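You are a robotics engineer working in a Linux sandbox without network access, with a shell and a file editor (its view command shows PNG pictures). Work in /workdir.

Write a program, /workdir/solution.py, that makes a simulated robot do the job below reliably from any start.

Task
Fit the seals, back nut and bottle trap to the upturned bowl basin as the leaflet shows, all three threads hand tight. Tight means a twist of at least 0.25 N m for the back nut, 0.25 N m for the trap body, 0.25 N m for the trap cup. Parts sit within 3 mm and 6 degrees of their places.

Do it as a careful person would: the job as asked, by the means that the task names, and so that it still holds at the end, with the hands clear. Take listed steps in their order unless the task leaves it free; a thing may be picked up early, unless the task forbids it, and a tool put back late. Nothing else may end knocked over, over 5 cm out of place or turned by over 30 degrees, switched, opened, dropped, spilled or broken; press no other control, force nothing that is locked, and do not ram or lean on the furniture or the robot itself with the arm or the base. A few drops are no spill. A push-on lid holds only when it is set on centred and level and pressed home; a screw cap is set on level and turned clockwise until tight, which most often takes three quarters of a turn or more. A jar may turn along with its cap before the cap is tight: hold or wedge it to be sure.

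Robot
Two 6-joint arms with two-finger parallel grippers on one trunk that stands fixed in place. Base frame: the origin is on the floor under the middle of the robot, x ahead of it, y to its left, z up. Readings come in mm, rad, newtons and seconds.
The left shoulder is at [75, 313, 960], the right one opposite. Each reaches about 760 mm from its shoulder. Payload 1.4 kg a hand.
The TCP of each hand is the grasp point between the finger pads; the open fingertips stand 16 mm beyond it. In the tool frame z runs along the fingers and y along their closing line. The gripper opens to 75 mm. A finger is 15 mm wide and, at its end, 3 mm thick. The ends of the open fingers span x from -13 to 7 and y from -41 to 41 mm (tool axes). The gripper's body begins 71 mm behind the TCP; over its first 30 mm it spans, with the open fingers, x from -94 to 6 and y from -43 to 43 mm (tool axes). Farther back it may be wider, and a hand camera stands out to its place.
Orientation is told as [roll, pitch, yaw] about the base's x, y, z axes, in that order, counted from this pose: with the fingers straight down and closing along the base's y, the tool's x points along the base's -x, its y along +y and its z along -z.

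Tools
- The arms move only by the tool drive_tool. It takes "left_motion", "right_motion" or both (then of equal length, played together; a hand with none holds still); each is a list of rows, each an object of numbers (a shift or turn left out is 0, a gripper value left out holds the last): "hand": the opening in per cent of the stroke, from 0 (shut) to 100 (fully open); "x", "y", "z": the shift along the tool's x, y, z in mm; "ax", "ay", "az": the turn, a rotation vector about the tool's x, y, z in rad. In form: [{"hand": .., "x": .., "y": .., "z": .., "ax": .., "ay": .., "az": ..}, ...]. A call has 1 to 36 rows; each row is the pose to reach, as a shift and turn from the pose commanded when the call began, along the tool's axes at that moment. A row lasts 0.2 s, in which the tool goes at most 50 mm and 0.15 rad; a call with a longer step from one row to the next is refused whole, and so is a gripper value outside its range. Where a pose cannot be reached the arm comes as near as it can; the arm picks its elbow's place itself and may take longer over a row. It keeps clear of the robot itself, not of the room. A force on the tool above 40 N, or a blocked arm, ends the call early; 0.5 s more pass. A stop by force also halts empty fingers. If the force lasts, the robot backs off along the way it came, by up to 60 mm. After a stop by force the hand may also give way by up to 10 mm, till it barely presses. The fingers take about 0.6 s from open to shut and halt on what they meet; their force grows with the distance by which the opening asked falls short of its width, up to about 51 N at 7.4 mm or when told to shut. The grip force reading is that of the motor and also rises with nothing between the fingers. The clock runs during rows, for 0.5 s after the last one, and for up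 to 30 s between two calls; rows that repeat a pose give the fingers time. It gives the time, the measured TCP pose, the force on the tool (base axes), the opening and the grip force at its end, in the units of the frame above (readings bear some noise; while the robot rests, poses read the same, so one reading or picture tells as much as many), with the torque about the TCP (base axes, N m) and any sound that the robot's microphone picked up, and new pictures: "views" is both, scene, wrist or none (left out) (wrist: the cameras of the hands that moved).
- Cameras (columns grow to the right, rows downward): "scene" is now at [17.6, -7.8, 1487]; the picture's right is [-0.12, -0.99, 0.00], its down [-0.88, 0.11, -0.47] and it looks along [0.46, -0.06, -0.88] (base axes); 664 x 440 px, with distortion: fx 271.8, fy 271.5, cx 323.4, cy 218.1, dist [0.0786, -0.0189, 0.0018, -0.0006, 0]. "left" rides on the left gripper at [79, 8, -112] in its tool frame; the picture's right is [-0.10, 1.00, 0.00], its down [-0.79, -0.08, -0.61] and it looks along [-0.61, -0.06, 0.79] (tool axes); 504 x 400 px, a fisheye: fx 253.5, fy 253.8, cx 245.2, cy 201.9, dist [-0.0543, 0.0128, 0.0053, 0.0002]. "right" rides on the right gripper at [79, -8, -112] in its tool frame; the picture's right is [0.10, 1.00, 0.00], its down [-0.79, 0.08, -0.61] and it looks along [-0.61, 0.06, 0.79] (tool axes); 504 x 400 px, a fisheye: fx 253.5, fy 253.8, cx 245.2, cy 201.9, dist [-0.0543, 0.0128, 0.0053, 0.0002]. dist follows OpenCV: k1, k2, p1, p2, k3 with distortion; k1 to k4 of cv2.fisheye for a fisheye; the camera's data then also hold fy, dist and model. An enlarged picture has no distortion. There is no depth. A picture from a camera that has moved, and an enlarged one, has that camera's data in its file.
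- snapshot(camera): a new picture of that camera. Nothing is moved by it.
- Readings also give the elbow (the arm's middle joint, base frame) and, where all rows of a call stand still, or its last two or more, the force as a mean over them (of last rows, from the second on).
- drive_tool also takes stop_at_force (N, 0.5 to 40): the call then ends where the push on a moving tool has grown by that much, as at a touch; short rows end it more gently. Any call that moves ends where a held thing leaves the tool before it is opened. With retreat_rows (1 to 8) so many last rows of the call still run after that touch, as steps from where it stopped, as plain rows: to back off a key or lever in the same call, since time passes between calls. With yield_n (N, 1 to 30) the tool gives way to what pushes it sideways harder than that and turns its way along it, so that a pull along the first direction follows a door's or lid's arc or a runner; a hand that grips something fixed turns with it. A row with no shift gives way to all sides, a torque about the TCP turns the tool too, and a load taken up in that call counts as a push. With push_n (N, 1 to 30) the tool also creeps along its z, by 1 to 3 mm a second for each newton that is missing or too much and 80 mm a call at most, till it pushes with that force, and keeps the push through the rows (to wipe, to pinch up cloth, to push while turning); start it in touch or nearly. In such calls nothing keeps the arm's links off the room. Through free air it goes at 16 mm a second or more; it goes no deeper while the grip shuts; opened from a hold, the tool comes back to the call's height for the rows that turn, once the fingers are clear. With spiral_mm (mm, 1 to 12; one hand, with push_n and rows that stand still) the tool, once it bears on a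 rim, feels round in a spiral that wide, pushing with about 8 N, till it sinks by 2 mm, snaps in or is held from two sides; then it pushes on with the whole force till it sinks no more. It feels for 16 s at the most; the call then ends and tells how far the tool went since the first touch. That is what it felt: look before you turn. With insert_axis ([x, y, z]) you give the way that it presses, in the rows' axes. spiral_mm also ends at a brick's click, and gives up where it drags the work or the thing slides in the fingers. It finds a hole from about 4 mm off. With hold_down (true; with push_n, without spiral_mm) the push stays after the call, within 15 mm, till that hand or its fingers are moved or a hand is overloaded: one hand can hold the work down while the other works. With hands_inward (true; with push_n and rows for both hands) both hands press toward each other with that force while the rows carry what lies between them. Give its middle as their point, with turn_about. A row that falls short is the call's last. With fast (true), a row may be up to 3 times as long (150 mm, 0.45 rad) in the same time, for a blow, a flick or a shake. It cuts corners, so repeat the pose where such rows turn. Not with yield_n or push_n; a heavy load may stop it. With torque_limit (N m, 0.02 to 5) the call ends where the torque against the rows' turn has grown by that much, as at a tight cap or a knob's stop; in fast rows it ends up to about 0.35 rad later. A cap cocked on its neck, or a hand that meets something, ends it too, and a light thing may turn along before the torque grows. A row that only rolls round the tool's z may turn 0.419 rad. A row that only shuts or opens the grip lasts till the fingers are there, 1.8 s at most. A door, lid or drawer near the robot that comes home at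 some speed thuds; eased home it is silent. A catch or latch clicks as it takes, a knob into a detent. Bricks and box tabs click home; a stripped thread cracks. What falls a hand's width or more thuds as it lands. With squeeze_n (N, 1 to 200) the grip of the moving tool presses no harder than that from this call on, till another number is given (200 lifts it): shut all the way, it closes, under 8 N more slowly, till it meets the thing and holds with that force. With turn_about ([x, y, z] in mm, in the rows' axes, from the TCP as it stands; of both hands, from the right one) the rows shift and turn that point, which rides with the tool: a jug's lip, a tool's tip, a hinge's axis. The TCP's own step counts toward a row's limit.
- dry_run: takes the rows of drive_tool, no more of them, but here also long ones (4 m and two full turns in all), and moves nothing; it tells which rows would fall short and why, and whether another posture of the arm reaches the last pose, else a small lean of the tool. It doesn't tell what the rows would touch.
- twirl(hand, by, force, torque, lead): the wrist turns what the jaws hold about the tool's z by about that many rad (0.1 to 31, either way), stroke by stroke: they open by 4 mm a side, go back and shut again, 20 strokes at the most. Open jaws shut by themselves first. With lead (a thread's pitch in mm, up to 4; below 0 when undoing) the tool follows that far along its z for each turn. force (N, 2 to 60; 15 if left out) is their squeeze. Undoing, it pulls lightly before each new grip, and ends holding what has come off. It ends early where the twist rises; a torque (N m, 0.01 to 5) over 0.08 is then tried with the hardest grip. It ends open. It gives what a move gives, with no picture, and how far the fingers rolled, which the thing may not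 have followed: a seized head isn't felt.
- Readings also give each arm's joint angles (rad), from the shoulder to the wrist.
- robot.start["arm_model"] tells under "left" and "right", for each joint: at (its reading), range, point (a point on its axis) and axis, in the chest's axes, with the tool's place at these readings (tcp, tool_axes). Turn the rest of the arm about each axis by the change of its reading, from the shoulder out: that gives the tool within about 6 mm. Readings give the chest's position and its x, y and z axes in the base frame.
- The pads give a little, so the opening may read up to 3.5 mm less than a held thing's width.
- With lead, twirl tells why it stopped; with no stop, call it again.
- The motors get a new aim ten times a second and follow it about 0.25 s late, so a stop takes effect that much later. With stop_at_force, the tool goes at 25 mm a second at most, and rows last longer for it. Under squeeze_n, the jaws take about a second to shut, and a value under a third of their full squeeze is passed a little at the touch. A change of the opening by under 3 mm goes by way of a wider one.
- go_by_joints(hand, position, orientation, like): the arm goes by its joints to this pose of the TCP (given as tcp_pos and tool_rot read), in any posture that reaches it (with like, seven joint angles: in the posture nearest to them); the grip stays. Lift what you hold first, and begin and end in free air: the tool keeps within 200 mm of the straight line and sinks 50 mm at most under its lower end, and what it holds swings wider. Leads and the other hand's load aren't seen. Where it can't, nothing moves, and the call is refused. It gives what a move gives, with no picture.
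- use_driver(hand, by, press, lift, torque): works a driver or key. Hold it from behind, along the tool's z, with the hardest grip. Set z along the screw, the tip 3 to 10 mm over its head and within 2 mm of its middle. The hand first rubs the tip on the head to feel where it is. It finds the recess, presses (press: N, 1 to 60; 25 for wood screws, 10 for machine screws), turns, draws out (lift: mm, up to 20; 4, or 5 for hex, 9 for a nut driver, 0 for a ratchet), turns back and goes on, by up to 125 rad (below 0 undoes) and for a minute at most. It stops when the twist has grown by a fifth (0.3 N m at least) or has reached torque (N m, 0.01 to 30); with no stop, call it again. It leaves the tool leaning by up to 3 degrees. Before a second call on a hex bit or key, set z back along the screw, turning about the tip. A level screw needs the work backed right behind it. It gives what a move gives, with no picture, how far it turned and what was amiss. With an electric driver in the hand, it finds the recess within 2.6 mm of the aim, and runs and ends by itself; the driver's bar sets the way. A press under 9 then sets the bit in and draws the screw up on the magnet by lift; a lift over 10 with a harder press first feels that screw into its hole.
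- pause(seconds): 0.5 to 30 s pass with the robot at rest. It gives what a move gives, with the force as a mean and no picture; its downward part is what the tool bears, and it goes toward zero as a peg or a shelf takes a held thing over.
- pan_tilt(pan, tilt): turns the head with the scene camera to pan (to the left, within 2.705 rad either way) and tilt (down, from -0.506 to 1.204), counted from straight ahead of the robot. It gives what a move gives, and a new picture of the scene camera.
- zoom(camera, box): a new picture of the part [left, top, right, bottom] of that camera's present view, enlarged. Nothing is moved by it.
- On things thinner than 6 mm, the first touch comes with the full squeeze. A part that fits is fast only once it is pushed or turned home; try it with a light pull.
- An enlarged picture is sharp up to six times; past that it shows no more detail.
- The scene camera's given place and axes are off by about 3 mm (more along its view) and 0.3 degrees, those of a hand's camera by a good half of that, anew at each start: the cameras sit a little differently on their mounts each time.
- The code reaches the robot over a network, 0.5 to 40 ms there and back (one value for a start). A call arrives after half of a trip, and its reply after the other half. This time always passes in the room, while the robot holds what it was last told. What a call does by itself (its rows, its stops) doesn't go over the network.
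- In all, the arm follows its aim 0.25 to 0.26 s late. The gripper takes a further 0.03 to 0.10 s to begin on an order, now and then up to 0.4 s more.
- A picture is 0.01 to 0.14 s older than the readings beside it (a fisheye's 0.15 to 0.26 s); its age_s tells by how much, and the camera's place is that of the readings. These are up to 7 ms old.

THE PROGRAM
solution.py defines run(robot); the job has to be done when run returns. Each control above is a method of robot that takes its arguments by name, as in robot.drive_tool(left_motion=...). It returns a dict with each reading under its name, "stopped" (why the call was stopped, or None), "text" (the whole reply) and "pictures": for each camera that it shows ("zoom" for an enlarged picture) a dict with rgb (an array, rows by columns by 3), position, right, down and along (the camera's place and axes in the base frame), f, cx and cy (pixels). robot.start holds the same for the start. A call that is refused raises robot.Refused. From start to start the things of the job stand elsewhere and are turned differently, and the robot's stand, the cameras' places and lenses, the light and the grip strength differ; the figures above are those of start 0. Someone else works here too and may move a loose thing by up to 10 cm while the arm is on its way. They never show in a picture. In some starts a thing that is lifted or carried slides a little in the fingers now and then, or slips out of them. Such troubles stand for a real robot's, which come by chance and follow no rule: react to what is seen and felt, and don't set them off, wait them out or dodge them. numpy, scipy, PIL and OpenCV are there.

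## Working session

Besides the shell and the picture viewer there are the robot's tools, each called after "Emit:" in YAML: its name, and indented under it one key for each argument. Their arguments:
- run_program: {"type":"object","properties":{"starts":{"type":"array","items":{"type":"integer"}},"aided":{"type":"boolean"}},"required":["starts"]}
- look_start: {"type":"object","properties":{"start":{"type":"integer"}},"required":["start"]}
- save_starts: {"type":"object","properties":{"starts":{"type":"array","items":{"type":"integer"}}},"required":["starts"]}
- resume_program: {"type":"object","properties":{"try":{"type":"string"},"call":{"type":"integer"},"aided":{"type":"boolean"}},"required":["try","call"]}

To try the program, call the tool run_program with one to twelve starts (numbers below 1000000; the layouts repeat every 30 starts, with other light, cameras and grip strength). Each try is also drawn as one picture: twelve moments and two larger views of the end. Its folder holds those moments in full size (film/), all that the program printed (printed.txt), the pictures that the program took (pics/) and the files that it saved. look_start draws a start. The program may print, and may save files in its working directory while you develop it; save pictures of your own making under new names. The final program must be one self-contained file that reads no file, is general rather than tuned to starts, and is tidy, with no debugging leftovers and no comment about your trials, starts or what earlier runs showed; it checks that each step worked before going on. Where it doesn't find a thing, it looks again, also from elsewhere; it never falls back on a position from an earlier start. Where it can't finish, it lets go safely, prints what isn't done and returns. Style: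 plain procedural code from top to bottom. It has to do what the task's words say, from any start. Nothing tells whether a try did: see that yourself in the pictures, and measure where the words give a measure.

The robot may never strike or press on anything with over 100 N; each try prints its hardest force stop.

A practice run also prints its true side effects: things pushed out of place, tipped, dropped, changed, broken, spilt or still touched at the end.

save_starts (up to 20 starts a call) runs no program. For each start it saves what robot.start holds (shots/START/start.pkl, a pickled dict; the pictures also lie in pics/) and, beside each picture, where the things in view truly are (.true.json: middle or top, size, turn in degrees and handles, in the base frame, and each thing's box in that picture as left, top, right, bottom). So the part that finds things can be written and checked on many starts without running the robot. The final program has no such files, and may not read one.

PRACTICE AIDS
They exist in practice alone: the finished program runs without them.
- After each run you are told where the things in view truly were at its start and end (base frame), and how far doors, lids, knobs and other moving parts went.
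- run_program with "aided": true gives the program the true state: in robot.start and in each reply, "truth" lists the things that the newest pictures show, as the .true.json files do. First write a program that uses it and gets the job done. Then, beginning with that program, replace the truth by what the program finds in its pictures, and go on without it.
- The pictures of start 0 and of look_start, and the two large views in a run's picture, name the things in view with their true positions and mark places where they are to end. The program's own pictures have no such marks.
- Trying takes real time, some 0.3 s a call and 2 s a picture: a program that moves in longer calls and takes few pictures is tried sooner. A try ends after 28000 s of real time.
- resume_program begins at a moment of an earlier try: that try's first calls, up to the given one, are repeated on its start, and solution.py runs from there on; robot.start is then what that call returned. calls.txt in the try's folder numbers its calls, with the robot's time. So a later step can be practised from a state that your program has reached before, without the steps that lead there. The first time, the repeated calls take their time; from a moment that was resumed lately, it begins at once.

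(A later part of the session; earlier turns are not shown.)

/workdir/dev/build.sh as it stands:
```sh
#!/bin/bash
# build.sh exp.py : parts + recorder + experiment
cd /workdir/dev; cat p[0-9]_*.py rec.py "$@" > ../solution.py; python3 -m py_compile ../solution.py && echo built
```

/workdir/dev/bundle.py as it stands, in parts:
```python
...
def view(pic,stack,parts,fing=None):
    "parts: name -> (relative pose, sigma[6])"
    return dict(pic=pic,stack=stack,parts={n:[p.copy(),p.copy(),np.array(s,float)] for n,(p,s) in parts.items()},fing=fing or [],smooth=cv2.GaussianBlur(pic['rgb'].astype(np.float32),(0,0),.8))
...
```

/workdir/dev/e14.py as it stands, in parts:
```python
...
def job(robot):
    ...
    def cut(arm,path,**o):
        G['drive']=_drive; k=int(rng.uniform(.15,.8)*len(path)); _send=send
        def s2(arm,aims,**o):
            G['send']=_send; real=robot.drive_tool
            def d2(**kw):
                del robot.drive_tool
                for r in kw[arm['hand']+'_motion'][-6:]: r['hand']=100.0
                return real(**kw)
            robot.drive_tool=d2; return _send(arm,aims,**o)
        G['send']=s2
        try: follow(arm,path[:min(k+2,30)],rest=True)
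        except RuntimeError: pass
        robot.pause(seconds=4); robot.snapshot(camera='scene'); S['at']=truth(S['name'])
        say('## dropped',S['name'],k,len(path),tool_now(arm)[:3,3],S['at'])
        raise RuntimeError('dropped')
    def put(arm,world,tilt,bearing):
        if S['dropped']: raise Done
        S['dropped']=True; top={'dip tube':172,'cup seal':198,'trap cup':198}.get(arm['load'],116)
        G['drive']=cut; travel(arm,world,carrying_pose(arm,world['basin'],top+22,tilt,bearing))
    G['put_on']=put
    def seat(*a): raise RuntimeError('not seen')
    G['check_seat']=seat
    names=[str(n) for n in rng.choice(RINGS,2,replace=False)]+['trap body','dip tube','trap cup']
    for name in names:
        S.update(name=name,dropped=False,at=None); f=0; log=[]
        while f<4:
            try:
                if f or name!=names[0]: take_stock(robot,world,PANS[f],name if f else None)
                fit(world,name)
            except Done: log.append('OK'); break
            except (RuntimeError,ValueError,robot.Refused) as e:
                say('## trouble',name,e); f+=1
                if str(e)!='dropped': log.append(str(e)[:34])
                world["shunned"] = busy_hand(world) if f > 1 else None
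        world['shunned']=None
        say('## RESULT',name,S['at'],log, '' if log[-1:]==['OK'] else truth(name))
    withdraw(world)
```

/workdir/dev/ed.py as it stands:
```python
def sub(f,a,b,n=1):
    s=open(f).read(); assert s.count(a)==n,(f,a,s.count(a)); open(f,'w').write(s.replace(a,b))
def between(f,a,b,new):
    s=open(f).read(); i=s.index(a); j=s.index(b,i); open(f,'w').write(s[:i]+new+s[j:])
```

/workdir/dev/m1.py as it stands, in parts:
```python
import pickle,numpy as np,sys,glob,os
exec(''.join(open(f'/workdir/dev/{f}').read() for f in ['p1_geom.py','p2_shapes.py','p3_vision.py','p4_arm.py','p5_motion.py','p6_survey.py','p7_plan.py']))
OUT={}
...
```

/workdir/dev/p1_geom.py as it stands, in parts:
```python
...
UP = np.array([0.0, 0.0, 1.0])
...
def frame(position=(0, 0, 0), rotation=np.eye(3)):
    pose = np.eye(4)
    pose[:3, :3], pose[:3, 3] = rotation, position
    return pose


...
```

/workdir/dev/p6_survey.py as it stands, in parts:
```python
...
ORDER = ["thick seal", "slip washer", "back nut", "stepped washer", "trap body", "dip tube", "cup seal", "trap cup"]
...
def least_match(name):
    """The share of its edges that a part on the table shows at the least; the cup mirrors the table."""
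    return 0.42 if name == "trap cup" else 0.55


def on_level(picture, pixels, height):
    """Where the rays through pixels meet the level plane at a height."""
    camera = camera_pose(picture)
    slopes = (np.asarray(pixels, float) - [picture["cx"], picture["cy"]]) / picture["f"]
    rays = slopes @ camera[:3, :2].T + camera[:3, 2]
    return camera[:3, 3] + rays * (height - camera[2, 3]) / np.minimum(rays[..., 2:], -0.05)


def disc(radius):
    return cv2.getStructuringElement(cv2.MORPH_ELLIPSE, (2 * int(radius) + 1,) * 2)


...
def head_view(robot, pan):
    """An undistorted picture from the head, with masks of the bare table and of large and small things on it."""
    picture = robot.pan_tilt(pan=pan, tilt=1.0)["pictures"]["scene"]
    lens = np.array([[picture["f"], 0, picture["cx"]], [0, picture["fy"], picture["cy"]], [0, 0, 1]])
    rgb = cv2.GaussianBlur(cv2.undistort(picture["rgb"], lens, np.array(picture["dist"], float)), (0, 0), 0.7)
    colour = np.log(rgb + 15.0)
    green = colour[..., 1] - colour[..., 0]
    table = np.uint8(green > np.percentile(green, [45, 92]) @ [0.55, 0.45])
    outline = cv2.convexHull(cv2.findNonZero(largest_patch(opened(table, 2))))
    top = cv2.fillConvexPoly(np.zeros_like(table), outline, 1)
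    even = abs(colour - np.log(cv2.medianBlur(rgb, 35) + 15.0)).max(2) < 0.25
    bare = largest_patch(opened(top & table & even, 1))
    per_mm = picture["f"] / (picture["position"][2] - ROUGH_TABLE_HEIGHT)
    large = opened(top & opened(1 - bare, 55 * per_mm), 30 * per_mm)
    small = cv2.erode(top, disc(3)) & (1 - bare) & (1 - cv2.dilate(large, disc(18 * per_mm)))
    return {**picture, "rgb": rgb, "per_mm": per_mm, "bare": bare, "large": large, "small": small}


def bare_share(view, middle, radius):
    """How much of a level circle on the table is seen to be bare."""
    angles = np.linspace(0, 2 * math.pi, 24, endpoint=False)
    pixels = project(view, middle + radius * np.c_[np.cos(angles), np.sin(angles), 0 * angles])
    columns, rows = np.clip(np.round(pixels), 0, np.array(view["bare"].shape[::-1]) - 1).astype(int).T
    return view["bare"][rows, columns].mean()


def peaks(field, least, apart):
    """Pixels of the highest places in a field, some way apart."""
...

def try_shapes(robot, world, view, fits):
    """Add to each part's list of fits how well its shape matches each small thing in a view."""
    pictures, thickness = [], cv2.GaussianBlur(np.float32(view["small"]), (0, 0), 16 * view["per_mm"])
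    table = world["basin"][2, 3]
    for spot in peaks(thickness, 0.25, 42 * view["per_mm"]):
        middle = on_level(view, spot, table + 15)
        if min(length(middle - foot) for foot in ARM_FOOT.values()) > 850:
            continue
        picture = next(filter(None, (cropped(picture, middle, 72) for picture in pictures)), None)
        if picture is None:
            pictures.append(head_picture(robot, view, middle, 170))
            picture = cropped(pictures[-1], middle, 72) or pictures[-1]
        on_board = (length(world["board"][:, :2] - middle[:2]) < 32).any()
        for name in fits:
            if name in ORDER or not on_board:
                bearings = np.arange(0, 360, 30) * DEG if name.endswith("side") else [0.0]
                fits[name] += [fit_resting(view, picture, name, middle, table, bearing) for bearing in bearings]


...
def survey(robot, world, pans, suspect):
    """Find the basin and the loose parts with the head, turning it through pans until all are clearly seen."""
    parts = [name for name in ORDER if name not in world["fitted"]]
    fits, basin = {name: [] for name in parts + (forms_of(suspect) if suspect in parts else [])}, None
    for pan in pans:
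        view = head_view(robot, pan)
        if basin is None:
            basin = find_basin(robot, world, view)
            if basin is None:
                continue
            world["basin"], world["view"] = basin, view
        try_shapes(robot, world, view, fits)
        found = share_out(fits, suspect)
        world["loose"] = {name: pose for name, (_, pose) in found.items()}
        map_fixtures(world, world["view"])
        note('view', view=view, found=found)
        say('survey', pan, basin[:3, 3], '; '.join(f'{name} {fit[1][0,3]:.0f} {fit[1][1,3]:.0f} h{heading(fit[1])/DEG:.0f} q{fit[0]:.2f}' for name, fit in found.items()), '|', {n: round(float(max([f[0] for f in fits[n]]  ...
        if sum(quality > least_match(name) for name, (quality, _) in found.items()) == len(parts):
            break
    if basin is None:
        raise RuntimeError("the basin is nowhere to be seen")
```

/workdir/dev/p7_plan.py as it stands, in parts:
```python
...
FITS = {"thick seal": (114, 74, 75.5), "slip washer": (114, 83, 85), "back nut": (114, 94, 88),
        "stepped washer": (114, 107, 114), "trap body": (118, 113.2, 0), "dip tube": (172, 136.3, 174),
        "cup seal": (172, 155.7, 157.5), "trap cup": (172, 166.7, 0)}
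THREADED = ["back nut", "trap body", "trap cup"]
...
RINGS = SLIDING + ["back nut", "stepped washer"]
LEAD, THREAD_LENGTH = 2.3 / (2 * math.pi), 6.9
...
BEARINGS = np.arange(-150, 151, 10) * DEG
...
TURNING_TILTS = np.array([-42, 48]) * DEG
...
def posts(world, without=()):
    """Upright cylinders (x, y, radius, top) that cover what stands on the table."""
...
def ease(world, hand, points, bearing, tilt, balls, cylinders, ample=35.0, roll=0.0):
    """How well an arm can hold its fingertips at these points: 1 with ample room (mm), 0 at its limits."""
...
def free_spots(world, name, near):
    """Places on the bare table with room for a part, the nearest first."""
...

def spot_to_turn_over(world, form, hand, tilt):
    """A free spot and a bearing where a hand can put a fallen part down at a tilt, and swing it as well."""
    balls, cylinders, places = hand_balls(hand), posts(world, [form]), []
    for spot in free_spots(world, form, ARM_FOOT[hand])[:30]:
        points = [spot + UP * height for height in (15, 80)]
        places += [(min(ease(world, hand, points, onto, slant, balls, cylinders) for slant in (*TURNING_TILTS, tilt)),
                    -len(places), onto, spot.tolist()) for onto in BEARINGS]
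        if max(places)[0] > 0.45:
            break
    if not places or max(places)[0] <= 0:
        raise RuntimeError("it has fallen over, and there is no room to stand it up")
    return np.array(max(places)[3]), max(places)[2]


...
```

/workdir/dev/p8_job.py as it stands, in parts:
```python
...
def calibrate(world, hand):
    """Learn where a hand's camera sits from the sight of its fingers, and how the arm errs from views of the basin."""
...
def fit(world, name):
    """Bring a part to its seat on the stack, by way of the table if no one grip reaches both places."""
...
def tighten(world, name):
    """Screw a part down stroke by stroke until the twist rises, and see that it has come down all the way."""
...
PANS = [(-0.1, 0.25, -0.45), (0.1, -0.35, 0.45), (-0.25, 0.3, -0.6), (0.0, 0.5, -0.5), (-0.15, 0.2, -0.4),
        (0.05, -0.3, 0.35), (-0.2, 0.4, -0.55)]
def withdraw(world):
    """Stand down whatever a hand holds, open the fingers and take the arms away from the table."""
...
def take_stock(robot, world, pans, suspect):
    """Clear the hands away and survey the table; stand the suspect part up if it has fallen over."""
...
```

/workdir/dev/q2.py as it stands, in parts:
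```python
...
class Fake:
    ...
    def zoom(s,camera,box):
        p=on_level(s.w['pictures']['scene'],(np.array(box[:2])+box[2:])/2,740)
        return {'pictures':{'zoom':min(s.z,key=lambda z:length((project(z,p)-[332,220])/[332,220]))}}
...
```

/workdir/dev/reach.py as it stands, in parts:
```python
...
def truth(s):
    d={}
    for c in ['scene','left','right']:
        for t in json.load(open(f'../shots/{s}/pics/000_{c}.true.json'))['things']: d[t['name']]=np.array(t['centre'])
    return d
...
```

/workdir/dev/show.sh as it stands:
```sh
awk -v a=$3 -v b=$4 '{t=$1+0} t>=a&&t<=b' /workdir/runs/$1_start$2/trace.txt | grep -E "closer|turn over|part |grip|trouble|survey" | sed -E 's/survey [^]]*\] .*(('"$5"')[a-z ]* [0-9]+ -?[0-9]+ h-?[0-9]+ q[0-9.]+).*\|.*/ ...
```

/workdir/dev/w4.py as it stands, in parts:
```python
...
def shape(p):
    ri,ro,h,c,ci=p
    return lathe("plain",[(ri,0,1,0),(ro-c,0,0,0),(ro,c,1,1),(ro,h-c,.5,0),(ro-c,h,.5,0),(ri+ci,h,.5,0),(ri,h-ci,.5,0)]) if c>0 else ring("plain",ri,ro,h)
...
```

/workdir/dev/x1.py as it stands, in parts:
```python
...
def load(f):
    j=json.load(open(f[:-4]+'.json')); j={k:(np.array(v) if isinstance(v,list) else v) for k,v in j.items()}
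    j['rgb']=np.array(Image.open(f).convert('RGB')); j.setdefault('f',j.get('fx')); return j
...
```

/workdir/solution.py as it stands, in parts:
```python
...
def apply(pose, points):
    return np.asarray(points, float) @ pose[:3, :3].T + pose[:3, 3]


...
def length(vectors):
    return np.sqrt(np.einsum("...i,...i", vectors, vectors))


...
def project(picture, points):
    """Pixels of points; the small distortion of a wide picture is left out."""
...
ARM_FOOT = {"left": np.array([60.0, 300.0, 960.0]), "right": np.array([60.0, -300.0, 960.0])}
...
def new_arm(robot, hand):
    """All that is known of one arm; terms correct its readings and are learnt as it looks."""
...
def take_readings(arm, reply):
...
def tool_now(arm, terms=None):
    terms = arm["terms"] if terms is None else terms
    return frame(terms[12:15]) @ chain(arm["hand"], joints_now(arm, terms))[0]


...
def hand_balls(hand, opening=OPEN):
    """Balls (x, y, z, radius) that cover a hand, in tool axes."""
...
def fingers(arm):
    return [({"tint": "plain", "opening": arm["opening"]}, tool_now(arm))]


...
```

View /workdir/dev/tr1.png

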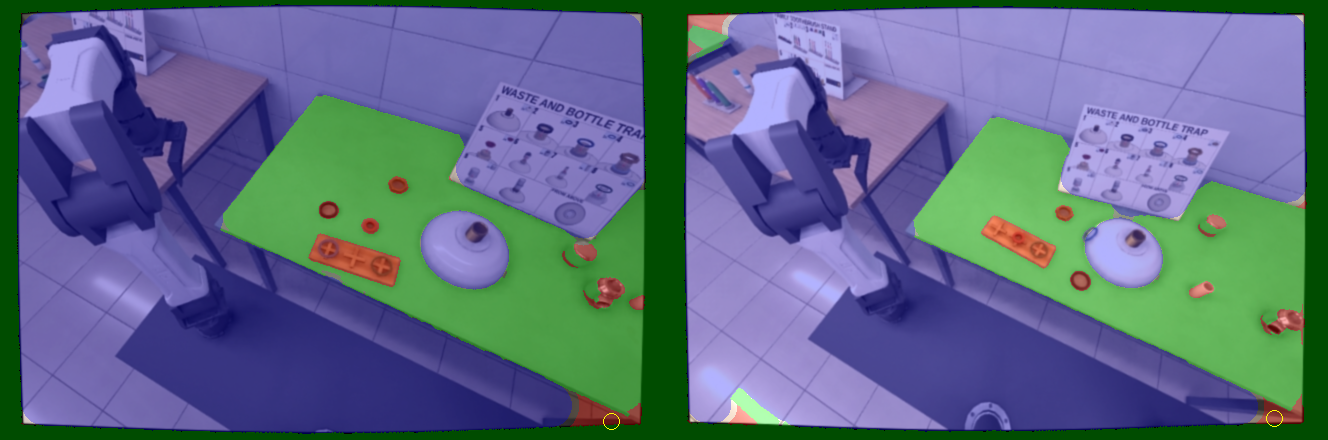

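```bash
cd /workdir/dev; python3 - <<'E'
from ed import *
sub('p6_survey.py','''    rgb = cv2.GaussianBlur(cv2.undistort(picture["rgb"], lens, np.array(picture["dist"], float)), (0, 0), 0.7)
''','''    rgb, shown = (cv2.undistort(layer, lens, np.array(picture["dist"], float))
                  for layer in (picture["rgb"], np.ones(picture["rgb"].shape[:2], np.uint8)))
    rgb = cv2.GaussianBlur(rgb, (0, 0), 0.7)
''')
sub('p6_survey.py','''    table = np.uint8(green > np.percentile(green, [45, 92]) @ [0.55, 0.45])
''','''    table = cv2.erode(shown, disc(2)) & (green > np.percentile(green, [45, 92]) @ [0.55, 0.45])
''')
sub('p6_survey.py','''def try_shapes(robot, world, view, fits):
    """Add to each part's list of fits how well its shape matches each small thing in a view."""
    pictures, thickness = [], cv2.GaussianBlur(np.float32(view["small"]), (0, 0), 16 * view["per_mm"])
    table = world["basin"][2, 3]
    for spot in peaks(thickness, 0.25, 42 * view["per_mm"]):
''','''def small_things(world, view):
    """Pixels of the small things in a view, leaving out the robot's own fingers."""
    small = np.float32(view["small"])
    for hand, arm in world["arms"].items():
        for point in apply(tool_now(arm), hand_balls(hand)[:, :3]):
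            radius = 15 * view["f"] / length(point - view["position"])
            cv2.circle(small, np.int32(project(view, point)).tolist(), round(radius), 0, -1)
    return peaks(cv2.GaussianBlur(small, (0, 0), 16 * view["per_mm"]), 0.25, 42 * view["per_mm"])


def try_shapes(robot, world, view, fits):
    """Add to each part's list of fits how well its shape matches each small thing in a view."""
    pictures, table = [], world["basin"][2, 3]
    for spot in small_things(world, view):
''')
E
cat > x4.py <<'E'
import glob,pickle,sys,importlib.util,numpy as np
src=''.join(open(f).read() for f in sorted(glob.glob('/workdir/dev/p[0-9]_*.py')))
exec(src); say=note=lambda *a,**k:None
sp=importlib.util.spec_from_file_location('old','/workdir/dev/bak24/solution.py'); old=importlib.util.module_from_spec(sp); sp.loader.exec_module(old)
class R:
    def __init__(s,r): s.r=r; s.start=r
    def pan_tilt(s,**k): return s.r
tot=dict(views=0,border=0,false_old=0,false_new=0,true_old=0,true_new=0); fl=[]
for d in sorted(glob.glob('/workdir/runs/042_*')+glob.glob('/workdir/runs/034_*')):
    try: L=pickle.load(open(d+'/log.pkl','rb'))
    except Exception: continue
    W={'arms':{h:new_arm(R(L[0][2]),h) for h in ARM_FOOT}}
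    for n,k,r,_ in L:
        if n!='pan_tilt': continue
        for a in W['arms'].values(): take_readings(a,r)
        v0,v1=old.head_view(R(r),0),head_view(R(r),0); tot['views']+=1; tot['border']+=int(v0['bare'][1,1])
        T=np.array([t['centre'][:2] for t in r['truth'] if t['name'] in ORDER]).reshape(-1,2); B=np.array([t['centre'][:2] for t in r['truth'] if t['name'] in ('washer board','stepped washer')]).reshape(-1,2)
        for tag,v,P in (('old',v0,peaks(cv2.GaussianBlur(np.float32(v0['small']),(0,0),16*v0['per_mm']),.25,42*v0['per_mm'])),('new',v1,small_things(W,v1))):
            M=np.array([m for m in (on_level(v,p,740) for p in P) if min(length(m-f) for f in ARM_FOOT.values())<850]).reshape(-1,3)[:,:2]
            D=length(M[:,None]-T[None]); tot['true_'+tag]+=int((D<45).any(0).sum())
            F=M[~(D<60).any(1)&~(length(M[:,None]-B[None])<140).any(1)]; tot['false_'+tag]+=len(F)
            if tag=='new': fl+=[tuple(int(x) for x in np.round(f/50)*50) for f in F]
print(tot); import collections; print(collections.Counter(fl).most_common(12))
E
python3 x4.py
```

```text
{'views': 283, 'border': 30, 'false_old': 1299, 'false_new': 778, 'true_old': 2102, 'true_new': 2102}
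[((400, 200), 46), ((400, 150), 42), ((300, 450), 30), ((550, 250), 28), ((300, 600), 26), ((400, -750), 26), ((450, 300), 24), ((300, 550), 24), ((500, 100), 23), ((400, 250), 22), ((500, 300), 22), ((350, 100), 22)]
```

```bash
cd /workdir/dev; python3 - <<'E'
from ed import *
sub('p6_survey.py','''        for point in apply(tool_now(arm), hand_balls(hand)[:, :3]):
            radius = 15 * view["f"] / length(point - view["position"])
            cv2.circle(small, np.int32(project(view, point)).tolist(), round(radius), 0, -1)
''','''        for ball in hand_balls(hand):
            middle = apply(tool_now(arm), ball[:3])
            radius = view["f"] * (ball[3] + 18) / max(100, (middle - view["position"]) @ view["along"])
            cv2.circle(small, np.int32(project(view, middle)).tolist(), round(radius), 0, -1)
''')
sub('p6_survey.py',"own fingers","own hands")
E
python3 x4.py; grep -n "def project" -A14 p1_geom.py p3_vision.py | cut -d- -f3-
```

```text
{'views': 283, 'border': 30, 'false_old': 1299, 'false_new': 712, 'true_old': 2102, 'true_new': 2102}
[((400, 200), 46), ((400, 150), 42), ((300, 450), 30), ((550, 250), 28), ((300, 600), 26), ((450, 300), 24), ((300, 550), 24), ((500, 100), 23), ((400, 250), 22), ((500, 300), 22), ((350, 100), 22), ((450, 250), 21)]
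p3_vision.py:8:def project(picture, points):
    """Pixels of points; the small distortion of a wide picture is left out."""
    local = apply(inverse(camera_pose(picture)), points)
    across = length(local[..., :2])[..., None] + 1e-9
    if picture.get("model") == "fisheye":
        spread = np.arctan2(across, local[..., 2:]) / across
    else:
        spread = 1 / np.maximum(local[..., 2:], 1.0)
    return local[..., :2] * spread * picture["f"] + [picture["cx"], picture["cy"]]


def in_solid(shape, local):
    """Whether points, given in a shape's own axes, lie in its material."""
    if "opening" in shape:
        x, y, z = local[..., 0], abs(local[..., 1]) - shape["opening"] / 2, local[..., 2]
```

```bash
cd /workdir/dev; cat > e15.py <<'E'
# experiment: resume with a fallen cup, all else fitted
def job(robot):
    world = {"arms": {hand: new_arm(robot, hand) for hand in ARM_FOOT}, "loose": {}, "at stack": None,
             "fitted": {n:frame(UP*(FITS[n][1]-THREAD_LENGTH*(n in THREADED))) for n in ORDER[:7]},
             "ribs": 0.0, "board": np.zeros((0, 4)), "shunned": None}
    take_stock(robot, world, PANS[0], 'right'); calibrate(world,'right')
    for f in (1,2,3):
        try:
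            take_stock(robot,world,PANS[f],'trap cup'); fit(world,'trap cup'); tighten(world,'trap cup'); break
        except RuntimeError as e: print(e)
    withdraw(world)
_run=run
def run(robot):
    pics=dict(robot.start.get('pictures',{}))
    for h in ('left','right'): pics[h]=robot.snapshot(camera=h)['pictures'][h]
    robot.start['pictures']=pics
    _run(robot)
E
./build.sh e15.py
```

```text
built
```

Emit:
resume_program:
  try: "041_start630010"
  call: 489
  aided: true

```text
start 630010: the program ran to its end; ended at 1211 s after 161 calls; force stops 0; side effects: none; picture: runs/043_start630010/film.png
truly, at the start (base frame, mm): thick seal middle [557.0, 237.0, 729.0], turned -32.0 degrees; slip washer middle [364.0, 186.0, 742.0], turned -84.0 degrees; stepped washer middle [372.0, 112.0, 745.0], turned -84.0 degrees; dip tube middle [566.0, -576.0, 756.0], turned -81.0 degrees; cup seal middle [380.0, 37.0, 742.0], turned -84.0 degrees; back nut middle [669.0, 86.0, 731.0], turned 125.0 degrees; trap body middle [541.0, -482.0, 758.0], turned 88.0 degrees; trap cup middle [637.0, -430.0, 751.0], turned 104.0 degrees; washer board middle [372.0, 112.0, 732.0], turned -84.0 degrees; bowl basin middle [535.0, -150.0, 782.0], turned -90.0 degrees
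truly, at the end (base frame, mm): thick seal middle [534.0, -150.0, 803.0], turned -64.0 degrees; slip washer middle [534.0, -150.0, 810.0], turned -125.0 degrees; dip tube middle [535.0, -151.0, 892.0], turned -31.0 degrees; cup seal middle [534.0, -150.0, 883.0], turned -114.0 degrees; back nut middle [534.0, -150.0, 818.0], turned 101.0 degrees; trap body middle [529.0, -153.0, 864.0], turned 119.0 degrees; trap cup middle [347.0, -244.0, 751.0], turned -52.0 degrees
it isn't where it lay
it isn't where it lay
it isn't where it lay
```

```bash
cd /workdir; cp dev/bak24/solution.py solution.py; d=$(ls -d runs/043*); grep -E "closer|turn over|grip|set down" $d/trace.txt | head -14 | cut -c1-170
```

```text
953s c33 n10 # closer trap cup on its side trap cup on its side [0.36 0.89 0.44 0.38 0.59 0.44 0.41 0.34] T[618.0, -624.0] z-9 yaw172 tilt90
953s c33 n10 # turn over trap cup by its ends right 0.51 [54.00 -7.97 0.00 -60.00] [345.00 -280.00 726.04]
974s c47 n12   grip 51.80 58.80
993s c57 n13   set down [345.00 -280.00 726.04] [340.64 -289.40 724.64] None
1018s c68 n15 # closer trap cup on its side trap cup on its side [0.28 0.35 0.39 0.38 0.42 0.44 0.44 0.30] T[336.0, -281.0] z-5 yaw121 tilt90
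1043s c79 n17 # closer trap cup on its side trap cup on its side [0.41 0.63 0.40 0.42 0.79 0.42 0.44 0.42] T[336.0, -281.0] z-5 yaw121 tilt90
1043s c79 n17 # turn over trap cup on its side right 0.60 [0.00 31.15 0.00 -90.00] [345.00 -385.00 728.04]
1056s c85 n19   grip 54.50 59.40
1079s c96 n20   set down [345.00 -385.00 728.04] [343.35 -387.21 727.18] None
1105s c107 n22 # closer trap cup on its side trap cup on its side [0.28 0.39 0.44 0.44 0.39 0.40 0.39 0.27] T[344.0, -379.0] z-2 yaw-1 tilt90
1129s c118 n24 # closer trap cup on its side trap cup on its side [0.46 0.55 0.48 0.38 0.81 0.39 0.36 0.44] T[344.0, -379.0] z-2 yaw-1 tilt90
1129s c118 n24 # turn over trap cup on its side right 1.58 [-42.00 259.98 90.00 -60.00] [345.00 -245.00 726.55]
1155s c133 n26   grip 56.30 59.00
1175s c143 n28   set down [345.00 -245.00 726.55] [350.19 -249.01 727.95] None
```

```bash
cd /workdir; sh dev/show.sh 043 630010 995 1300 "trap cup" | grep -v -E "grip|turn over"; python3 - <<'E'
import json,glob,numpy as np
from PIL import Image, ImageDraw
d='runs/043_start630010/pics/'
seq=[(f,json.load(open(f))['position'][2]<1300) for f in sorted(glob.glob(d+'*zoom.json'),key=lambda f:int(f.split('/')[-1].split('_')[0]))]
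fs=[seq[i][0] for i in range(1,len(seq)) if seq[i][1] and not seq[i-1][1]][-5:]
o=Image.new('RGB',(1250,250))
for c,f in enumerate(fs): o.paste(Image.open(f[:-5]+'.png').convert('RGB').resize((250,250)).rotate(180),(250*c,0))
o.save('dev/tr1.png')
E
grep -n "^def search" -A38 dev/p3_vision.py | cut -d- -f2-
```

```text
1005s n15 sv trap cup on its side 380 17 h-174 q0.66
1018s n15 # closer trap cup on its side trap cup on its side [0.28 0.35 0.39 0.38 0.42 0.44 0.44 0.30] T[336.0, -281.0] z-5 yaw121 tilt90
1030s n17 sv trap cup on its side 326 -278 h120 q0.70
1043s n17 # closer trap cup on its side trap cup on its side [0.41 0.63 0.40 0.42 0.79 0.42 0.44 0.42] T[336.0, -281.0] z-5 yaw121 tilt90
1049s n18   part trap cup on its side [-3.02 0.97 -3.25] [-0.32 0.54 -0.45] 0.71 None
1051s n19   part trap cup on its side [2.74 1.23 -5.18] [0.17 -0.28 -0.82] 0.68 None
1090s n22 sv trap cup on its side 364 30 h6 q0.62
1105s n22 # closer trap cup on its side trap cup on its side [0.28 0.39 0.44 0.44 0.39 0.40 0.39 0.27] T[344.0, -379.0] z-2 yaw-1 tilt90
1117s n24 sv trap cup on its side 338 -364 h-2 q0.58
1129s n24 # closer trap cup on its side trap cup on its side [0.46 0.55 0.48 0.38 0.81 0.39 0.36 0.44] T[344.0, -379.0] z-2 yaw-1 tilt90
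1138s n25   part trap cup on its side [-3.81 0.46 0.02] [-0.24 -0.00 0.31] 0.85 None
1141s n26   part trap cup on its side [0.01 0.47 -0.76] [0.08 -0.00 -0.25] 0.75 None
1187s n30 sv trap cup on its side 381 17 h-174 q0.57
1200s n30 # closer trap cup on its side trap cup on its side [0.28 0.37 0.42 0.32 0.42 0.45 0.43 0.29] T[347.0, -244.0] z0 yaw-52 tilt0

128:def search(picture, edges, pose, spread, slant, spin, depths=True):
    """The likeliest poses on a grid of shifts, distances, leans and spins around a guess."""
    camera = camera_pose(picture)
    middle = apply(pose, edges[:, :3].mean(0))
    sight = middle - camera[:3, 3]
    per_mm = picture["f"] / (sight @ camera[:3, 2])
    shrink = min(1.0, 1.25 / per_mm)
    small = cv2.resize(picture["rgb"], None, fx=shrink, fy=shrink, interpolation=cv2.INTER_AREA)
    reach = int(spread * per_mm * shrink) + 1
    edges = edges[::len(edges) // 160 + 1]
    fields = edge_fields(small, 1.0, set(edges[:, 10]))
    fields = np.pad(fields, ((0, 0), (reach, reach), (reach, reach), (0, 0)))
    windows = np.lib.stride_tricks.sliding_window_view(fields, (2 * reach + 1,) * 2, axis=(1, 2))
    shifts = np.arange(-reach, reach + 1)
    remoteness = (shifts[:, None] ** 2 + shifts ** 2) / reach ** 2
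    count = round(spread / (0.03 * length(sight))) * depths
    leans = [(0, 0)]
    if slant > 1.5 * DEG:
        for size in np.linspace(0, slant, int(slant / (4 * DEG)) + 2)[1:]:
            around = np.linspace(0, 2 * math.pi, 7 + 6 * int(size / (5 * DEG)))[:-1]
            leans += [(size * math.cos(a), size * math.sin(a)) for a in around]
    found = []
    for depth in np.linspace(-spread, spread, 2 * count + 1) if count else [0]:
        for lean_x, lean_y in leans:
            for angle in np.arange(-(spin // (7.5 * DEG)), spin // (7.5 * DEG) + 1) * 7.5 * DEG:
                rotation = turn(lean_x, lean_y) @ pose[:3, :3] @ turn(z=angle)
                trial = frame(middle + depth * unit(sight) - rotation @ edges[:, :3].mean(0), rotation)
                pixels, normals = edge_pixels(picture, edges, trial)
                u, v = np.clip((pixels + 0.5) * shrink, 0, np.array(small.shape[1::-1]) - 1).astype(int).T
                keys = edge_keys(edges, normals).astype(np.float32)
                scores = np.tensordot(keys, windows[edges[:, 10].astype(int), v, u], 2) - 0.03 * remoteness
                row, column = np.unravel_index(scores.argmax(), scores.shape)
                shift = camera[:3, :2] @ [shifts[column], shifts[row]] / (per_mm * shrink)
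                swing = turn(*np.cross(sight, shift) / (sight @ sight) * (len(leans) > 1))
                centre = middle + depth * unit(sight) + shift * (1 + depth / length(sight))
                found.append((scores.max(), frame(centre - swing @ rotation @ edges[:, :3].mean(0), swing @ rotation)))
    found.sort(key=lambda entry: -entry[0])
    best = []
    for _, trial in found:
```

View /workdir/dev/tr1.png

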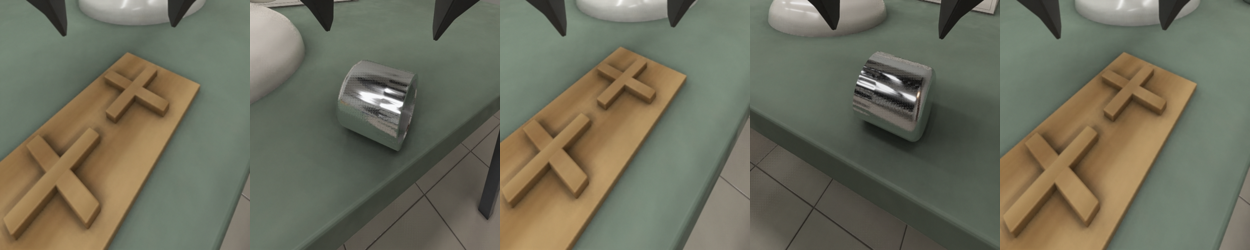

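```bash
cd /workdir/dev; python3 - <<'E'
from ed import *
sub('p6_survey.py','''        if sum(quality > least_match(name) for name, (quality, _) in found.items()) == len(parts):
''','''        if all(name in found and found[name][0] > least_match(name) for name in parts):
''')
between('p7_plan.py','def spot_to_turn_over(','    if not places or max(places)[0] <= 0:','''def spot_to_turn_over(world, form, hand, tilt):
    """A spot and a bearing where a hand can put a fallen part down and swing it, if possible with room to roll."""
    balls, cylinders, places = hand_balls(hand), posts(world, [form]), []
    for spot in free_spots(world, form, ARM_FOOT[hand])[:45]:
        points, roomy = [spot + UP * height for height in (15, 80)], bare_share(world["view"], spot, 95)
        for onto in BEARINGS:
            easy = min(ease(world, hand, points, onto, slant, balls, cylinders) for slant in (*TURNING_TILTS, tilt))
            places.append((min(easy, 0.5) * roomy ** 3, easy, onto, spot.tolist()))
        if max(places)[0] > 0.45:
            break
''')
sub('e14.py',"names=[str(n) for n in rng.choice(RINGS,2,replace=False)]+['trap body','dip tube','trap cup']","""names=['trap body','dip tube','trap cup']+[str(rng.choice(['trap body','trap cup']))]
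    _w=way_to_turn_over
    def w2(world,form):
        way=_w(world,form)
        if form.endswith('side') and S.pop('force',False): return (min(way[0],1e-3),)+way[1:]
        return way
    G['way_to_turn_over']=w2""")
sub('e14.py',"S.update(name=name,dropped=False,at=None)","S.update(name=name,dropped=False,at=None,force=True)")
sub('e14.py',"rng.uniform(.15,.8)","rng.uniform(.3,.8)")
sub('e14.py',"else truth(name))\n","else truth(name))\n        if log[-1:]!=['OK']: break\n")
E
./build.sh e14.py
```

```text
built
```

Emit:
run_program:
  starts: [2043,2045,2047,2049,2051,2054,2058,2060,2061,2063,2067,2069]
  aided: true

```text
start 2043: the program ran to its end; ended at 700 s after 384 calls; force stops 0; side effects: none; picture: runs/044_start2043/film.png
truly, at the start (base frame, mm): thick seal middle [363.0, 267.0, 729.0], turned 111.0 degrees; slip washer middle [493.0, 230.0, 742.0], turned -90.0 degrees; stepped washer middle [493.0, 155.0, 745.0], turned -90.0 degrees; dip tube middle [531.0, -361.0, 756.0], turned -78.0 degrees; cup seal middle [492.0, 80.0, 742.0], turned -90.0 degrees; back nut middle [623.0, 81.0, 731.0], turned -108.0 degrees; trap body middle [607.0, -295.0, 758.0], turned -173.0 degrees; trap cup middle [463.0, -281.0, 751.0], turned 127.0 degrees; washer board middle [493.0, 155.0, 732.0], turned -90.0 degrees; bowl basin middle [535.0, -100.0, 782.0], turned -90.0 degrees
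truly, at the end (base frame, mm): thick seal middle [363.0, 267.0, 729.0], turned 111.0 degrees; slip washer middle [493.0, 230.0, 742.0], turned -90.0 degrees; stepped washer middle [493.0, 155.0, 745.0], turned -90.0 degrees; dip tube middle [390.0, -314.0, 756.0], turned -88.0 degrees; cup seal middle [492.0, 80.0, 742.0], turned -90.0 degrees; back nut middle [623.0, 81.0, 731.0], turned -108.0 degrees; trap body middle [340.0, -481.0, 758.0], turned 54.0 degrees; trap cup middle [355.0, -387.0, 751.0], turned 128.0 degrees

start 2045: the program ran to its end; ended at 1065 s after 635 calls; force stops 0; side effects: wt cup on the floor; wt cup was dropped, not set down; wt body was dropped, not set down; picture: runs/044_start2045/film.png
truly, at the start (base frame, mm): thick seal middle [631.0, 121.0, 729.0], turned -105.0 degrees; slip washer middle [482.0, 308.0, 742.0], turned -106.0 degrees; stepped washer middle [462.0, 235.0, 745.0], turned -106.0 degrees; dip tube middle [426.0, -409.0, 756.0], turned -120.0 degrees; cup seal middle [442.0, 163.0, 742.0], turned -106.0 degrees; back nut middle [695.0, 235.0, 731.0], turned -53.0 degrees; trap body middle [527.0, -301.0, 758.0], turned -174.0 degrees; trap cup middle [393.0, -306.0, 751.0], turned 68.0 degrees; bowl basin middle [535.0, -100.0, 782.0], turned -90.0 degrees; washer board middle [462.0, 235.0, 732.0], turned -106.0 degrees
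truly, at the end (base frame, mm): thick seal middle [631.0, 121.0, 729.0], turned -105.0 degrees; slip washer middle [482.0, 308.0, 742.0], turned -106.0 degrees; stepped washer middle [462.0, 235.0, 745.0], turned -106.0 degrees; dip tube middle [417.0, -425.0, 756.0], turned 129.0 degrees; cup seal middle [442.0, 163.0, 742.0], turned -106.0 degrees; back nut middle [695.0, 235.0, 731.0], turned -53.0 degrees; trap body middle [380.0, -565.0, 758.0], turned -146.0 degrees; trap cup middle [727.0, -674.0, 29.0], turned 110.0 degrees; washer board middle [462.0, 235.0, 732.0], turned -106.0 degrees

start 2047: the program ran to its end; ended at 351 s after 184 calls; force stops 0; side effects: none; picture: runs/044_start2047/film.png
truly, at the start (base frame, mm): thick seal middle [674.0, 319.0, 729.0], turned 10.0 degrees; slip washer middle [469.0, 308.0, 742.0], turned -86.0 degrees; stepped washer middle [473.0, 233.0, 745.0], turned -86.0 degrees; dip tube middle [364.0, -259.0, 756.0], turned 67.0 degrees; cup seal middle [478.0, 158.0, 742.0], turned -86.0 degrees; back nut middle [376.0, 229.0, 731.0], turned 11.0 degrees; trap body middle [578.0, -234.0, 758.0], turned 170.0 degrees; trap cup middle [571.0, -371.0, 751.0], turned -106.0 degrees; bowl basin middle [535.0, -50.0, 782.0], turned -90.0 degrees; washer board middle [473.0, 233.0, 732.0], turned -86.0 degrees
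truly, at the end (base frame, mm): thick seal middle [674.0, 319.0, 729.0], turned 10.0 degrees; slip washer middle [469.0, 308.0, 742.0], turned -86.0 degrees; stepped washer middle [473.0, 233.0, 745.0], turned -86.0 degrees; dip tube middle [496.0, -199.0, 739.0], turned 78.0 degrees; cup seal middle [478.0, 158.0, 742.0], turned -86.0 degrees; back nut middle [376.0, 229.0, 731.0], turned 11.0 degrees; trap body middle [486.0, -249.0, 758.0], turned 171.0 degrees; trap cup middle [571.0, -371.0, 751.0], turned -106.0 degrees

start 2049: the program ran to its end; ended at 490 s after 307 calls; force stops 0; side effects: none; picture: runs/044_start2049/film.png
truly, at the start (base frame, mm): thick seal middle [373.0, 169.0, 729.0], turned -126.0 degrees; slip washer middle [489.0, 153.0, 742.0], turned -89.0 degrees; stepped washer middle [491.0, 78.0, 745.0], turned -89.0 degrees; dip tube middle [507.0, -568.0, 756.0], turned 143.0 degrees; cup seal middle [492.0, 3.0, 742.0], turned -89.0 degrees; back nut middle [614.0, 79.0, 731.0], turned -143.0 degrees; trap body middle [355.0, -216.0, 758.0], turned 115.0 degrees; trap cup middle [578.0, -478.0, 751.0], turned -13.0 degrees; bowl basin middle [535.0, -200.0, 782.0], turned -90.0 degrees; washer board middle [491.0, 78.0, 732.0], turned -89.0 degrees
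truly, at the end (base frame, mm): thick seal middle [373.0, 169.0, 729.0], turned -126.0 degrees; slip washer middle [489.0, 153.0, 742.0], turned -89.0 degrees; stepped washer middle [491.0, 78.0, 745.0], turned -89.0 degrees; dip tube middle [357.0, -459.0, 756.0], turned 14.0 degrees; cup seal middle [492.0, 3.0, 742.0], turned -89.0 degrees; back nut middle [614.0, 79.0, 731.0], turned -143.0 degrees; trap body middle [343.0, -143.0, 758.0], turned 126.0 degrees; trap cup middle [656.0, -273.0, 754.0], turned -42.0 degrees

start 2051: the program ran to its end; ended at 525 s after 326 calls; force stops 0; side effects: none; picture: runs/044_start2051/film.png
truly, at the start (base frame, mm): thick seal middle [541.0, 290.0, 729.0], turned 5.0 degrees; slip washer middle [423.0, 129.0, 742.0], turned -84.0 degrees; stepped washer middle [430.0, 54.0, 745.0], turned -84.0 degrees; dip tube middle [459.0, -481.0, 756.0], turned 158.0 degrees; cup seal middle [437.0, -20.0, 742.0], turned -84.0 degrees; back nut middle [677.0, 207.0, 731.0], turned 101.0 degrees; trap body middle [524.0, -373.0, 758.0], turned -111.0 degrees; trap cup middle [622.0, -389.0, 751.0], turned 131.0 degrees; bowl basin middle [535.0, -200.0, 782.0], turned -90.0 degrees; washer board middle [430.0, 54.0, 732.0], turned -84.0 degrees
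truly, at the end (base frame, mm): thick seal middle [541.0, 290.0, 729.0], turned 5.0 degrees; slip washer middle [423.0, 129.0, 742.0], turned -84.0 degrees; stepped washer middle [430.0, 54.0, 745.0], turned -84.0 degrees; dip tube middle [358.0, -555.0, 756.0], turned -105.0 degrees; cup seal middle [437.0, -20.0, 742.0], turned -84.0 degrees; back nut middle [677.0, 207.0, 731.0], turned 101.0 degrees; trap body middle [427.0, -380.0, 758.0], turned -101.0 degrees; trap cup middle [579.0, -334.0, 760.0], turned -61.0 degrees

start 2054: the program ran to its end; ended at 213 s after 129 calls; force stops 0; side effects: none; picture: runs/044_start2054/film.png
truly, at the start (base frame, mm): thick seal middle [515.0, 323.0, 729.0], turned -178.0 degrees; slip washer middle [558.0, 196.0, 742.0], turned -100.0 degrees; stepped washer middle [545.0, 122.0, 745.0], turned -100.0 degrees; dip tube middle [662.0, -445.0, 756.0], turned 115.0 degrees; cup seal middle [532.0, 48.0, 742.0], turned -100.0 degrees; back nut middle [711.0, 217.0, 731.0], turned 2.0 degrees; trap body middle [587.0, -355.0, 758.0], turned 115.0 degrees; trap cup middle [471.0, -381.0, 751.0], turned 179.0 degrees; bowl basin middle [585.0, -150.0, 782.0], turned -90.0 degrees; washer board middle [545.0, 122.0, 732.0], turned -100.0 degrees
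truly, at the end (base frame, mm): thick seal middle [515.0, 323.0, 729.0], turned -178.0 degrees; slip washer middle [558.0, 196.0, 742.0], turned -100.0 degrees; stepped washer middle [545.0, 122.0, 745.0], turned -100.0 degrees; dip tube middle [662.0, -445.0, 756.0], turned 115.0 degrees; cup seal middle [532.0, 48.0, 742.0], turned -100.0 degrees; back nut middle [711.0, 217.0, 731.0], turned 2.0 degrees; trap body middle [835.0, -597.0, 751.0], turned 13.0 degrees; trap cup middle [471.0, -381.0, 751.0], turned 179.0 degrees

start 2058: the program ran to its end; ended at 269 s after 172 calls; force stops 0; side effects: wt tube on the floor; picture: runs/044_start2058/film.png
truly, at the start (base frame, mm): thick seal middle [359.0, 186.0, 729.0], turned -170.0 degrees; slip washer middle [470.0, 370.0, 742.0], turned -84.0 degrees; stepped washer middle [478.0, 296.0, 745.0], turned -84.0 degrees; dip tube middle [470.0, -193.0, 756.0], turned -174.0 degrees; cup seal middle [487.0, 221.0, 742.0], turned -84.0 degrees; back nut middle [630.0, 307.0, 731.0], turned 53.0 degrees; trap body middle [384.0, -227.0, 758.0], turned 65.0 degrees; trap cup middle [528.0, -313.0, 751.0], turned -117.0 degrees; bowl basin middle [535.0, 0.0, 782.0], turned -90.0 degrees; washer board middle [478.0, 296.0, 732.0], turned -84.0 degrees
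truly, at the end (base frame, mm): thick seal middle [359.0, 186.0, 729.0], turned -170.0 degrees; slip washer middle [470.0, 370.0, 742.0], turned -84.0 degrees; stepped washer middle [478.0, 296.0, 745.0], turned -84.0 degrees; dip tube middle [640.0, -729.0, 14.0], turned 9.0 degrees; cup seal middle [487.0, 221.0, 742.0], turned -84.0 degrees; back nut middle [630.0, 307.0, 731.0], turned 53.0 degrees; trap body middle [384.0, -312.0, 758.0], turned 52.0 degrees; trap cup middle [528.0, -313.0, 751.0], turned -117.0 degrees; washer board middle [478.0, 296.0, 732.0], turned -84.0 degrees

start 2060: the program ran to its end; ended at 1236 s after 815 calls; force stops 0; side effects: wt cup was dropped, not set down; wt body was dropped, not set down; picture: runs/044_start2060/film.png
truly, at the start (base frame, mm): thick seal middle [669.0, 122.0, 729.0], turned -80.0 degrees; slip washer middle [435.0, 290.0, 742.0], turned -81.0 degrees; stepped washer middle [446.0, 216.0, 745.0], turned -81.0 degrees; dip tube middle [379.0, -276.0, 756.0], turned 68.0 degrees; cup seal middle [457.0, 141.0, 742.0], turned -81.0 degrees; back nut middle [649.0, 346.0, 731.0], turned 22.0 degrees; trap body middle [383.0, -411.0, 758.0], turned 44.0 degrees; trap cup middle [468.0, -308.0, 751.0], turned -27.0 degrees; washer board middle [446.0, 216.0, 732.0], turned -81.0 degrees; bowl basin middle [535.0, -50.0, 782.0], turned -90.0 degrees
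truly, at the end (base frame, mm): thick seal middle [669.0, 122.0, 729.0], turned -80.0 degrees; slip washer middle [435.0, 290.0, 742.0], turned -81.0 degrees; stepped washer middle [446.0, 216.0, 745.0], turned -81.0 degrees; dip tube middle [361.0, -99.0, 756.0], turned 157.0 degrees; cup seal middle [457.0, 141.0, 742.0], turned -81.0 degrees; back nut middle [649.0, 346.0, 731.0], turned 22.0 degrees; trap body middle [360.0, -569.0, 758.0], turned -114.0 degrees; trap cup middle [791.0, 505.0, 754.0], turned 108.0 degrees

start 2061: the program ran to its end; ended at 1151 s after 656 calls; force stops 0; side effects: wt body was dropped, not set down; wt cup was dropped, not set down; picture: runs/044_start2061/film.png
truly, at the start (base frame, mm): thick seal middle [603.0, 182.0, 729.0], turned 122.0 degrees; slip washer middle [430.0, 307.0, 742.0], turned -77.0 degrees; stepped washer middle [447.0, 234.0, 745.0], turned -77.0 degrees; dip tube middle [419.0, -545.0, 756.0], turned -176.0 degrees; cup seal middle [464.0, 161.0, 742.0], turned -77.0 degrees; back nut middle [351.0, 32.0, 731.0], turned -84.0 degrees; trap body middle [560.0, -347.0, 758.0], turned 81.0 degrees; trap cup middle [389.0, -367.0, 751.0], turned -112.0 degrees; washer board middle [447.0, 234.0, 732.0], turned -77.0 degrees; bowl basin middle [535.0, -100.0, 782.0], turned -90.0 degrees
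truly, at the end (base frame, mm): thick seal middle [603.0, 182.0, 729.0], turned 122.0 degrees; slip washer middle [430.0, 307.0, 742.0], turned -77.0 degrees; stepped washer middle [447.0, 234.0, 745.0], turned -77.0 degrees; dip tube middle [353.0, -575.0, 756.0], turned -175.0 degrees; cup seal middle [464.0, 161.0, 742.0], turned -77.0 degrees; back nut middle [351.0, 32.0, 731.0], turned -84.0 degrees; trap body middle [475.0, -287.0, 758.0], turned 80.0 degrees; trap cup middle [411.0, -549.0, 753.0], turned -25.0 degrees; washer board middle [447.0, 234.0, 732.0], turned -77.0 degrees

start 2063: the program ran to its end; ended at 828 s after 487 calls; force stops 0; side effects: none; picture: runs/044_start2063/film.png
truly, at the start (base frame, mm): thick seal middle [504.0, 275.0, 729.0], turned 87.0 degrees; slip washer middle [381.0, 273.0, 742.0], turned -93.0 degrees; stepped washer middle [377.0, 198.0, 745.0], turned -93.0 degrees; dip tube middle [545.0, -485.0, 756.0], turned -133.0 degrees; cup seal middle [373.0, 123.0, 742.0], turned -93.0 degrees; back nut middle [633.0, 174.0, 731.0], turned 158.0 degrees; trap body middle [462.0, -308.0, 758.0], turned -76.0 degrees; trap cup middle [626.0, -298.0, 751.0], turned -127.0 degrees; washer board middle [377.0, 198.0, 732.0], turned -93.0 degrees; bowl basin middle [535.0, -100.0, 782.0], turned -90.0 degrees
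truly, at the end (base frame, mm): thick seal middle [504.0, 275.0, 729.0], turned 87.0 degrees; slip washer middle [381.0, 273.0, 742.0], turned -93.0 degrees; stepped washer middle [377.0, 198.0, 745.0], turned -93.0 degrees; dip tube middle [379.0, -490.0, 756.0], turned 143.0 degrees; cup seal middle [373.0, 123.0, 742.0], turned -93.0 degrees; back nut middle [633.0, 174.0, 731.0], turned 158.0 degrees; trap body middle [388.0, -42.0, 758.0], turned -70.0 degrees; trap cup middle [373.0, -212.0, 751.0], turned -64.0 degrees; washer board middle [377.0, 198.0, 732.0], turned -93.0 degrees

start 2067: the program ran to its end; ended at 514 s after 297 calls; force stops 0; side effects: wt tube on the floor; picture: runs/044_start2067/film.png
truly, at the start (base frame, mm): thick seal middle [562.0, 283.0, 729.0], turned -18.0 degrees; slip washer middle [458.0, 302.0, 742.0], turned -96.0 degrees; stepped washer middle [450.0, 228.0, 745.0], turned -96.0 degrees; dip tube middle [373.0, -360.0, 756.0], turned -44.0 degrees; cup seal middle [442.0, 153.0, 742.0], turned -96.0 degrees; back nut middle [580.0, 159.0, 731.0], turned -61.0 degrees; trap body middle [494.0, -265.0, 758.0], turned 63.0 degrees; trap cup middle [491.0, -439.0, 751.0], turned 113.0 degrees; washer board middle [450.0, 228.0, 732.0], turned -96.0 degrees; bowl basin middle [535.0, -50.0, 782.0], turned -90.0 degrees
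truly, at the end (base frame, mm): thick seal middle [562.0, 283.0, 729.0], turned -18.0 degrees; slip washer middle [458.0, 302.0, 742.0], turned -96.0 degrees; stepped washer middle [450.0, 228.0, 745.0], turned -96.0 degrees; dip tube middle [-26.0, -481.0, 14.0], turned -86.0 degrees; cup seal middle [442.0, 153.0, 742.0], turned -96.0 degrees; back nut middle [580.0, 159.0, 731.0], turned -61.0 degrees; trap body middle [376.0, -212.0, 758.0], turned 126.0 degrees; trap cup middle [491.0, -439.0, 751.0], turned 113.0 degrees

start 2069: the program ran to its end; ended at 590 s after 328 calls; force stops 0; side effects: none; picture: runs/044_start2069/film.png
truly, at the start (base frame, mm): thick seal middle [412.0, 195.0, 729.0], turned -64.0 degrees; slip washer middle [212.0, 258.0, 742.0], turned -46.0 degrees; stepped washer middle [264.0, 204.0, 745.0], turned -46.0 degrees; dip tube middle [358.0, -77.0, 756.0], turned -135.0 degrees; cup seal middle [316.0, 149.0, 742.0], turned -46.0 degrees; back nut middle [284.0, 37.0, 731.0], turned 126.0 degrees; trap body middle [699.0, -133.0, 758.0], turned -178.0 degrees; trap cup middle [684.0, -262.0, 751.0], turned -130.0 degrees; washer board middle [264.0, 204.0, 732.0], turned -46.0 degrees; bowl basin middle [520.0, 25.0, 782.0], turned -45.0 degrees
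truly, at the end (base frame, mm): thick seal middle [412.0, 195.0, 729.0], turned -64.0 degrees; slip washer middle [212.0, 258.0, 742.0], turned -46.0 degrees; stepped washer middle [264.0, 204.0, 745.0], turned -46.0 degrees; dip tube middle [459.0, -145.0, 756.0], turned -135.0 degrees; cup seal middle [316.0, 149.0, 742.0], turned -46.0 degrees; back nut middle [284.0, 37.0, 731.0], turned 126.0 degrees; trap body middle [596.0, -144.0, 758.0], turned -174.0 degrees; trap cup middle [456.0, 352.0, 751.0], turned -69.0 degrees; washer board middle [264.0, 204.0, 732.0], turned -46.0 degrees
```

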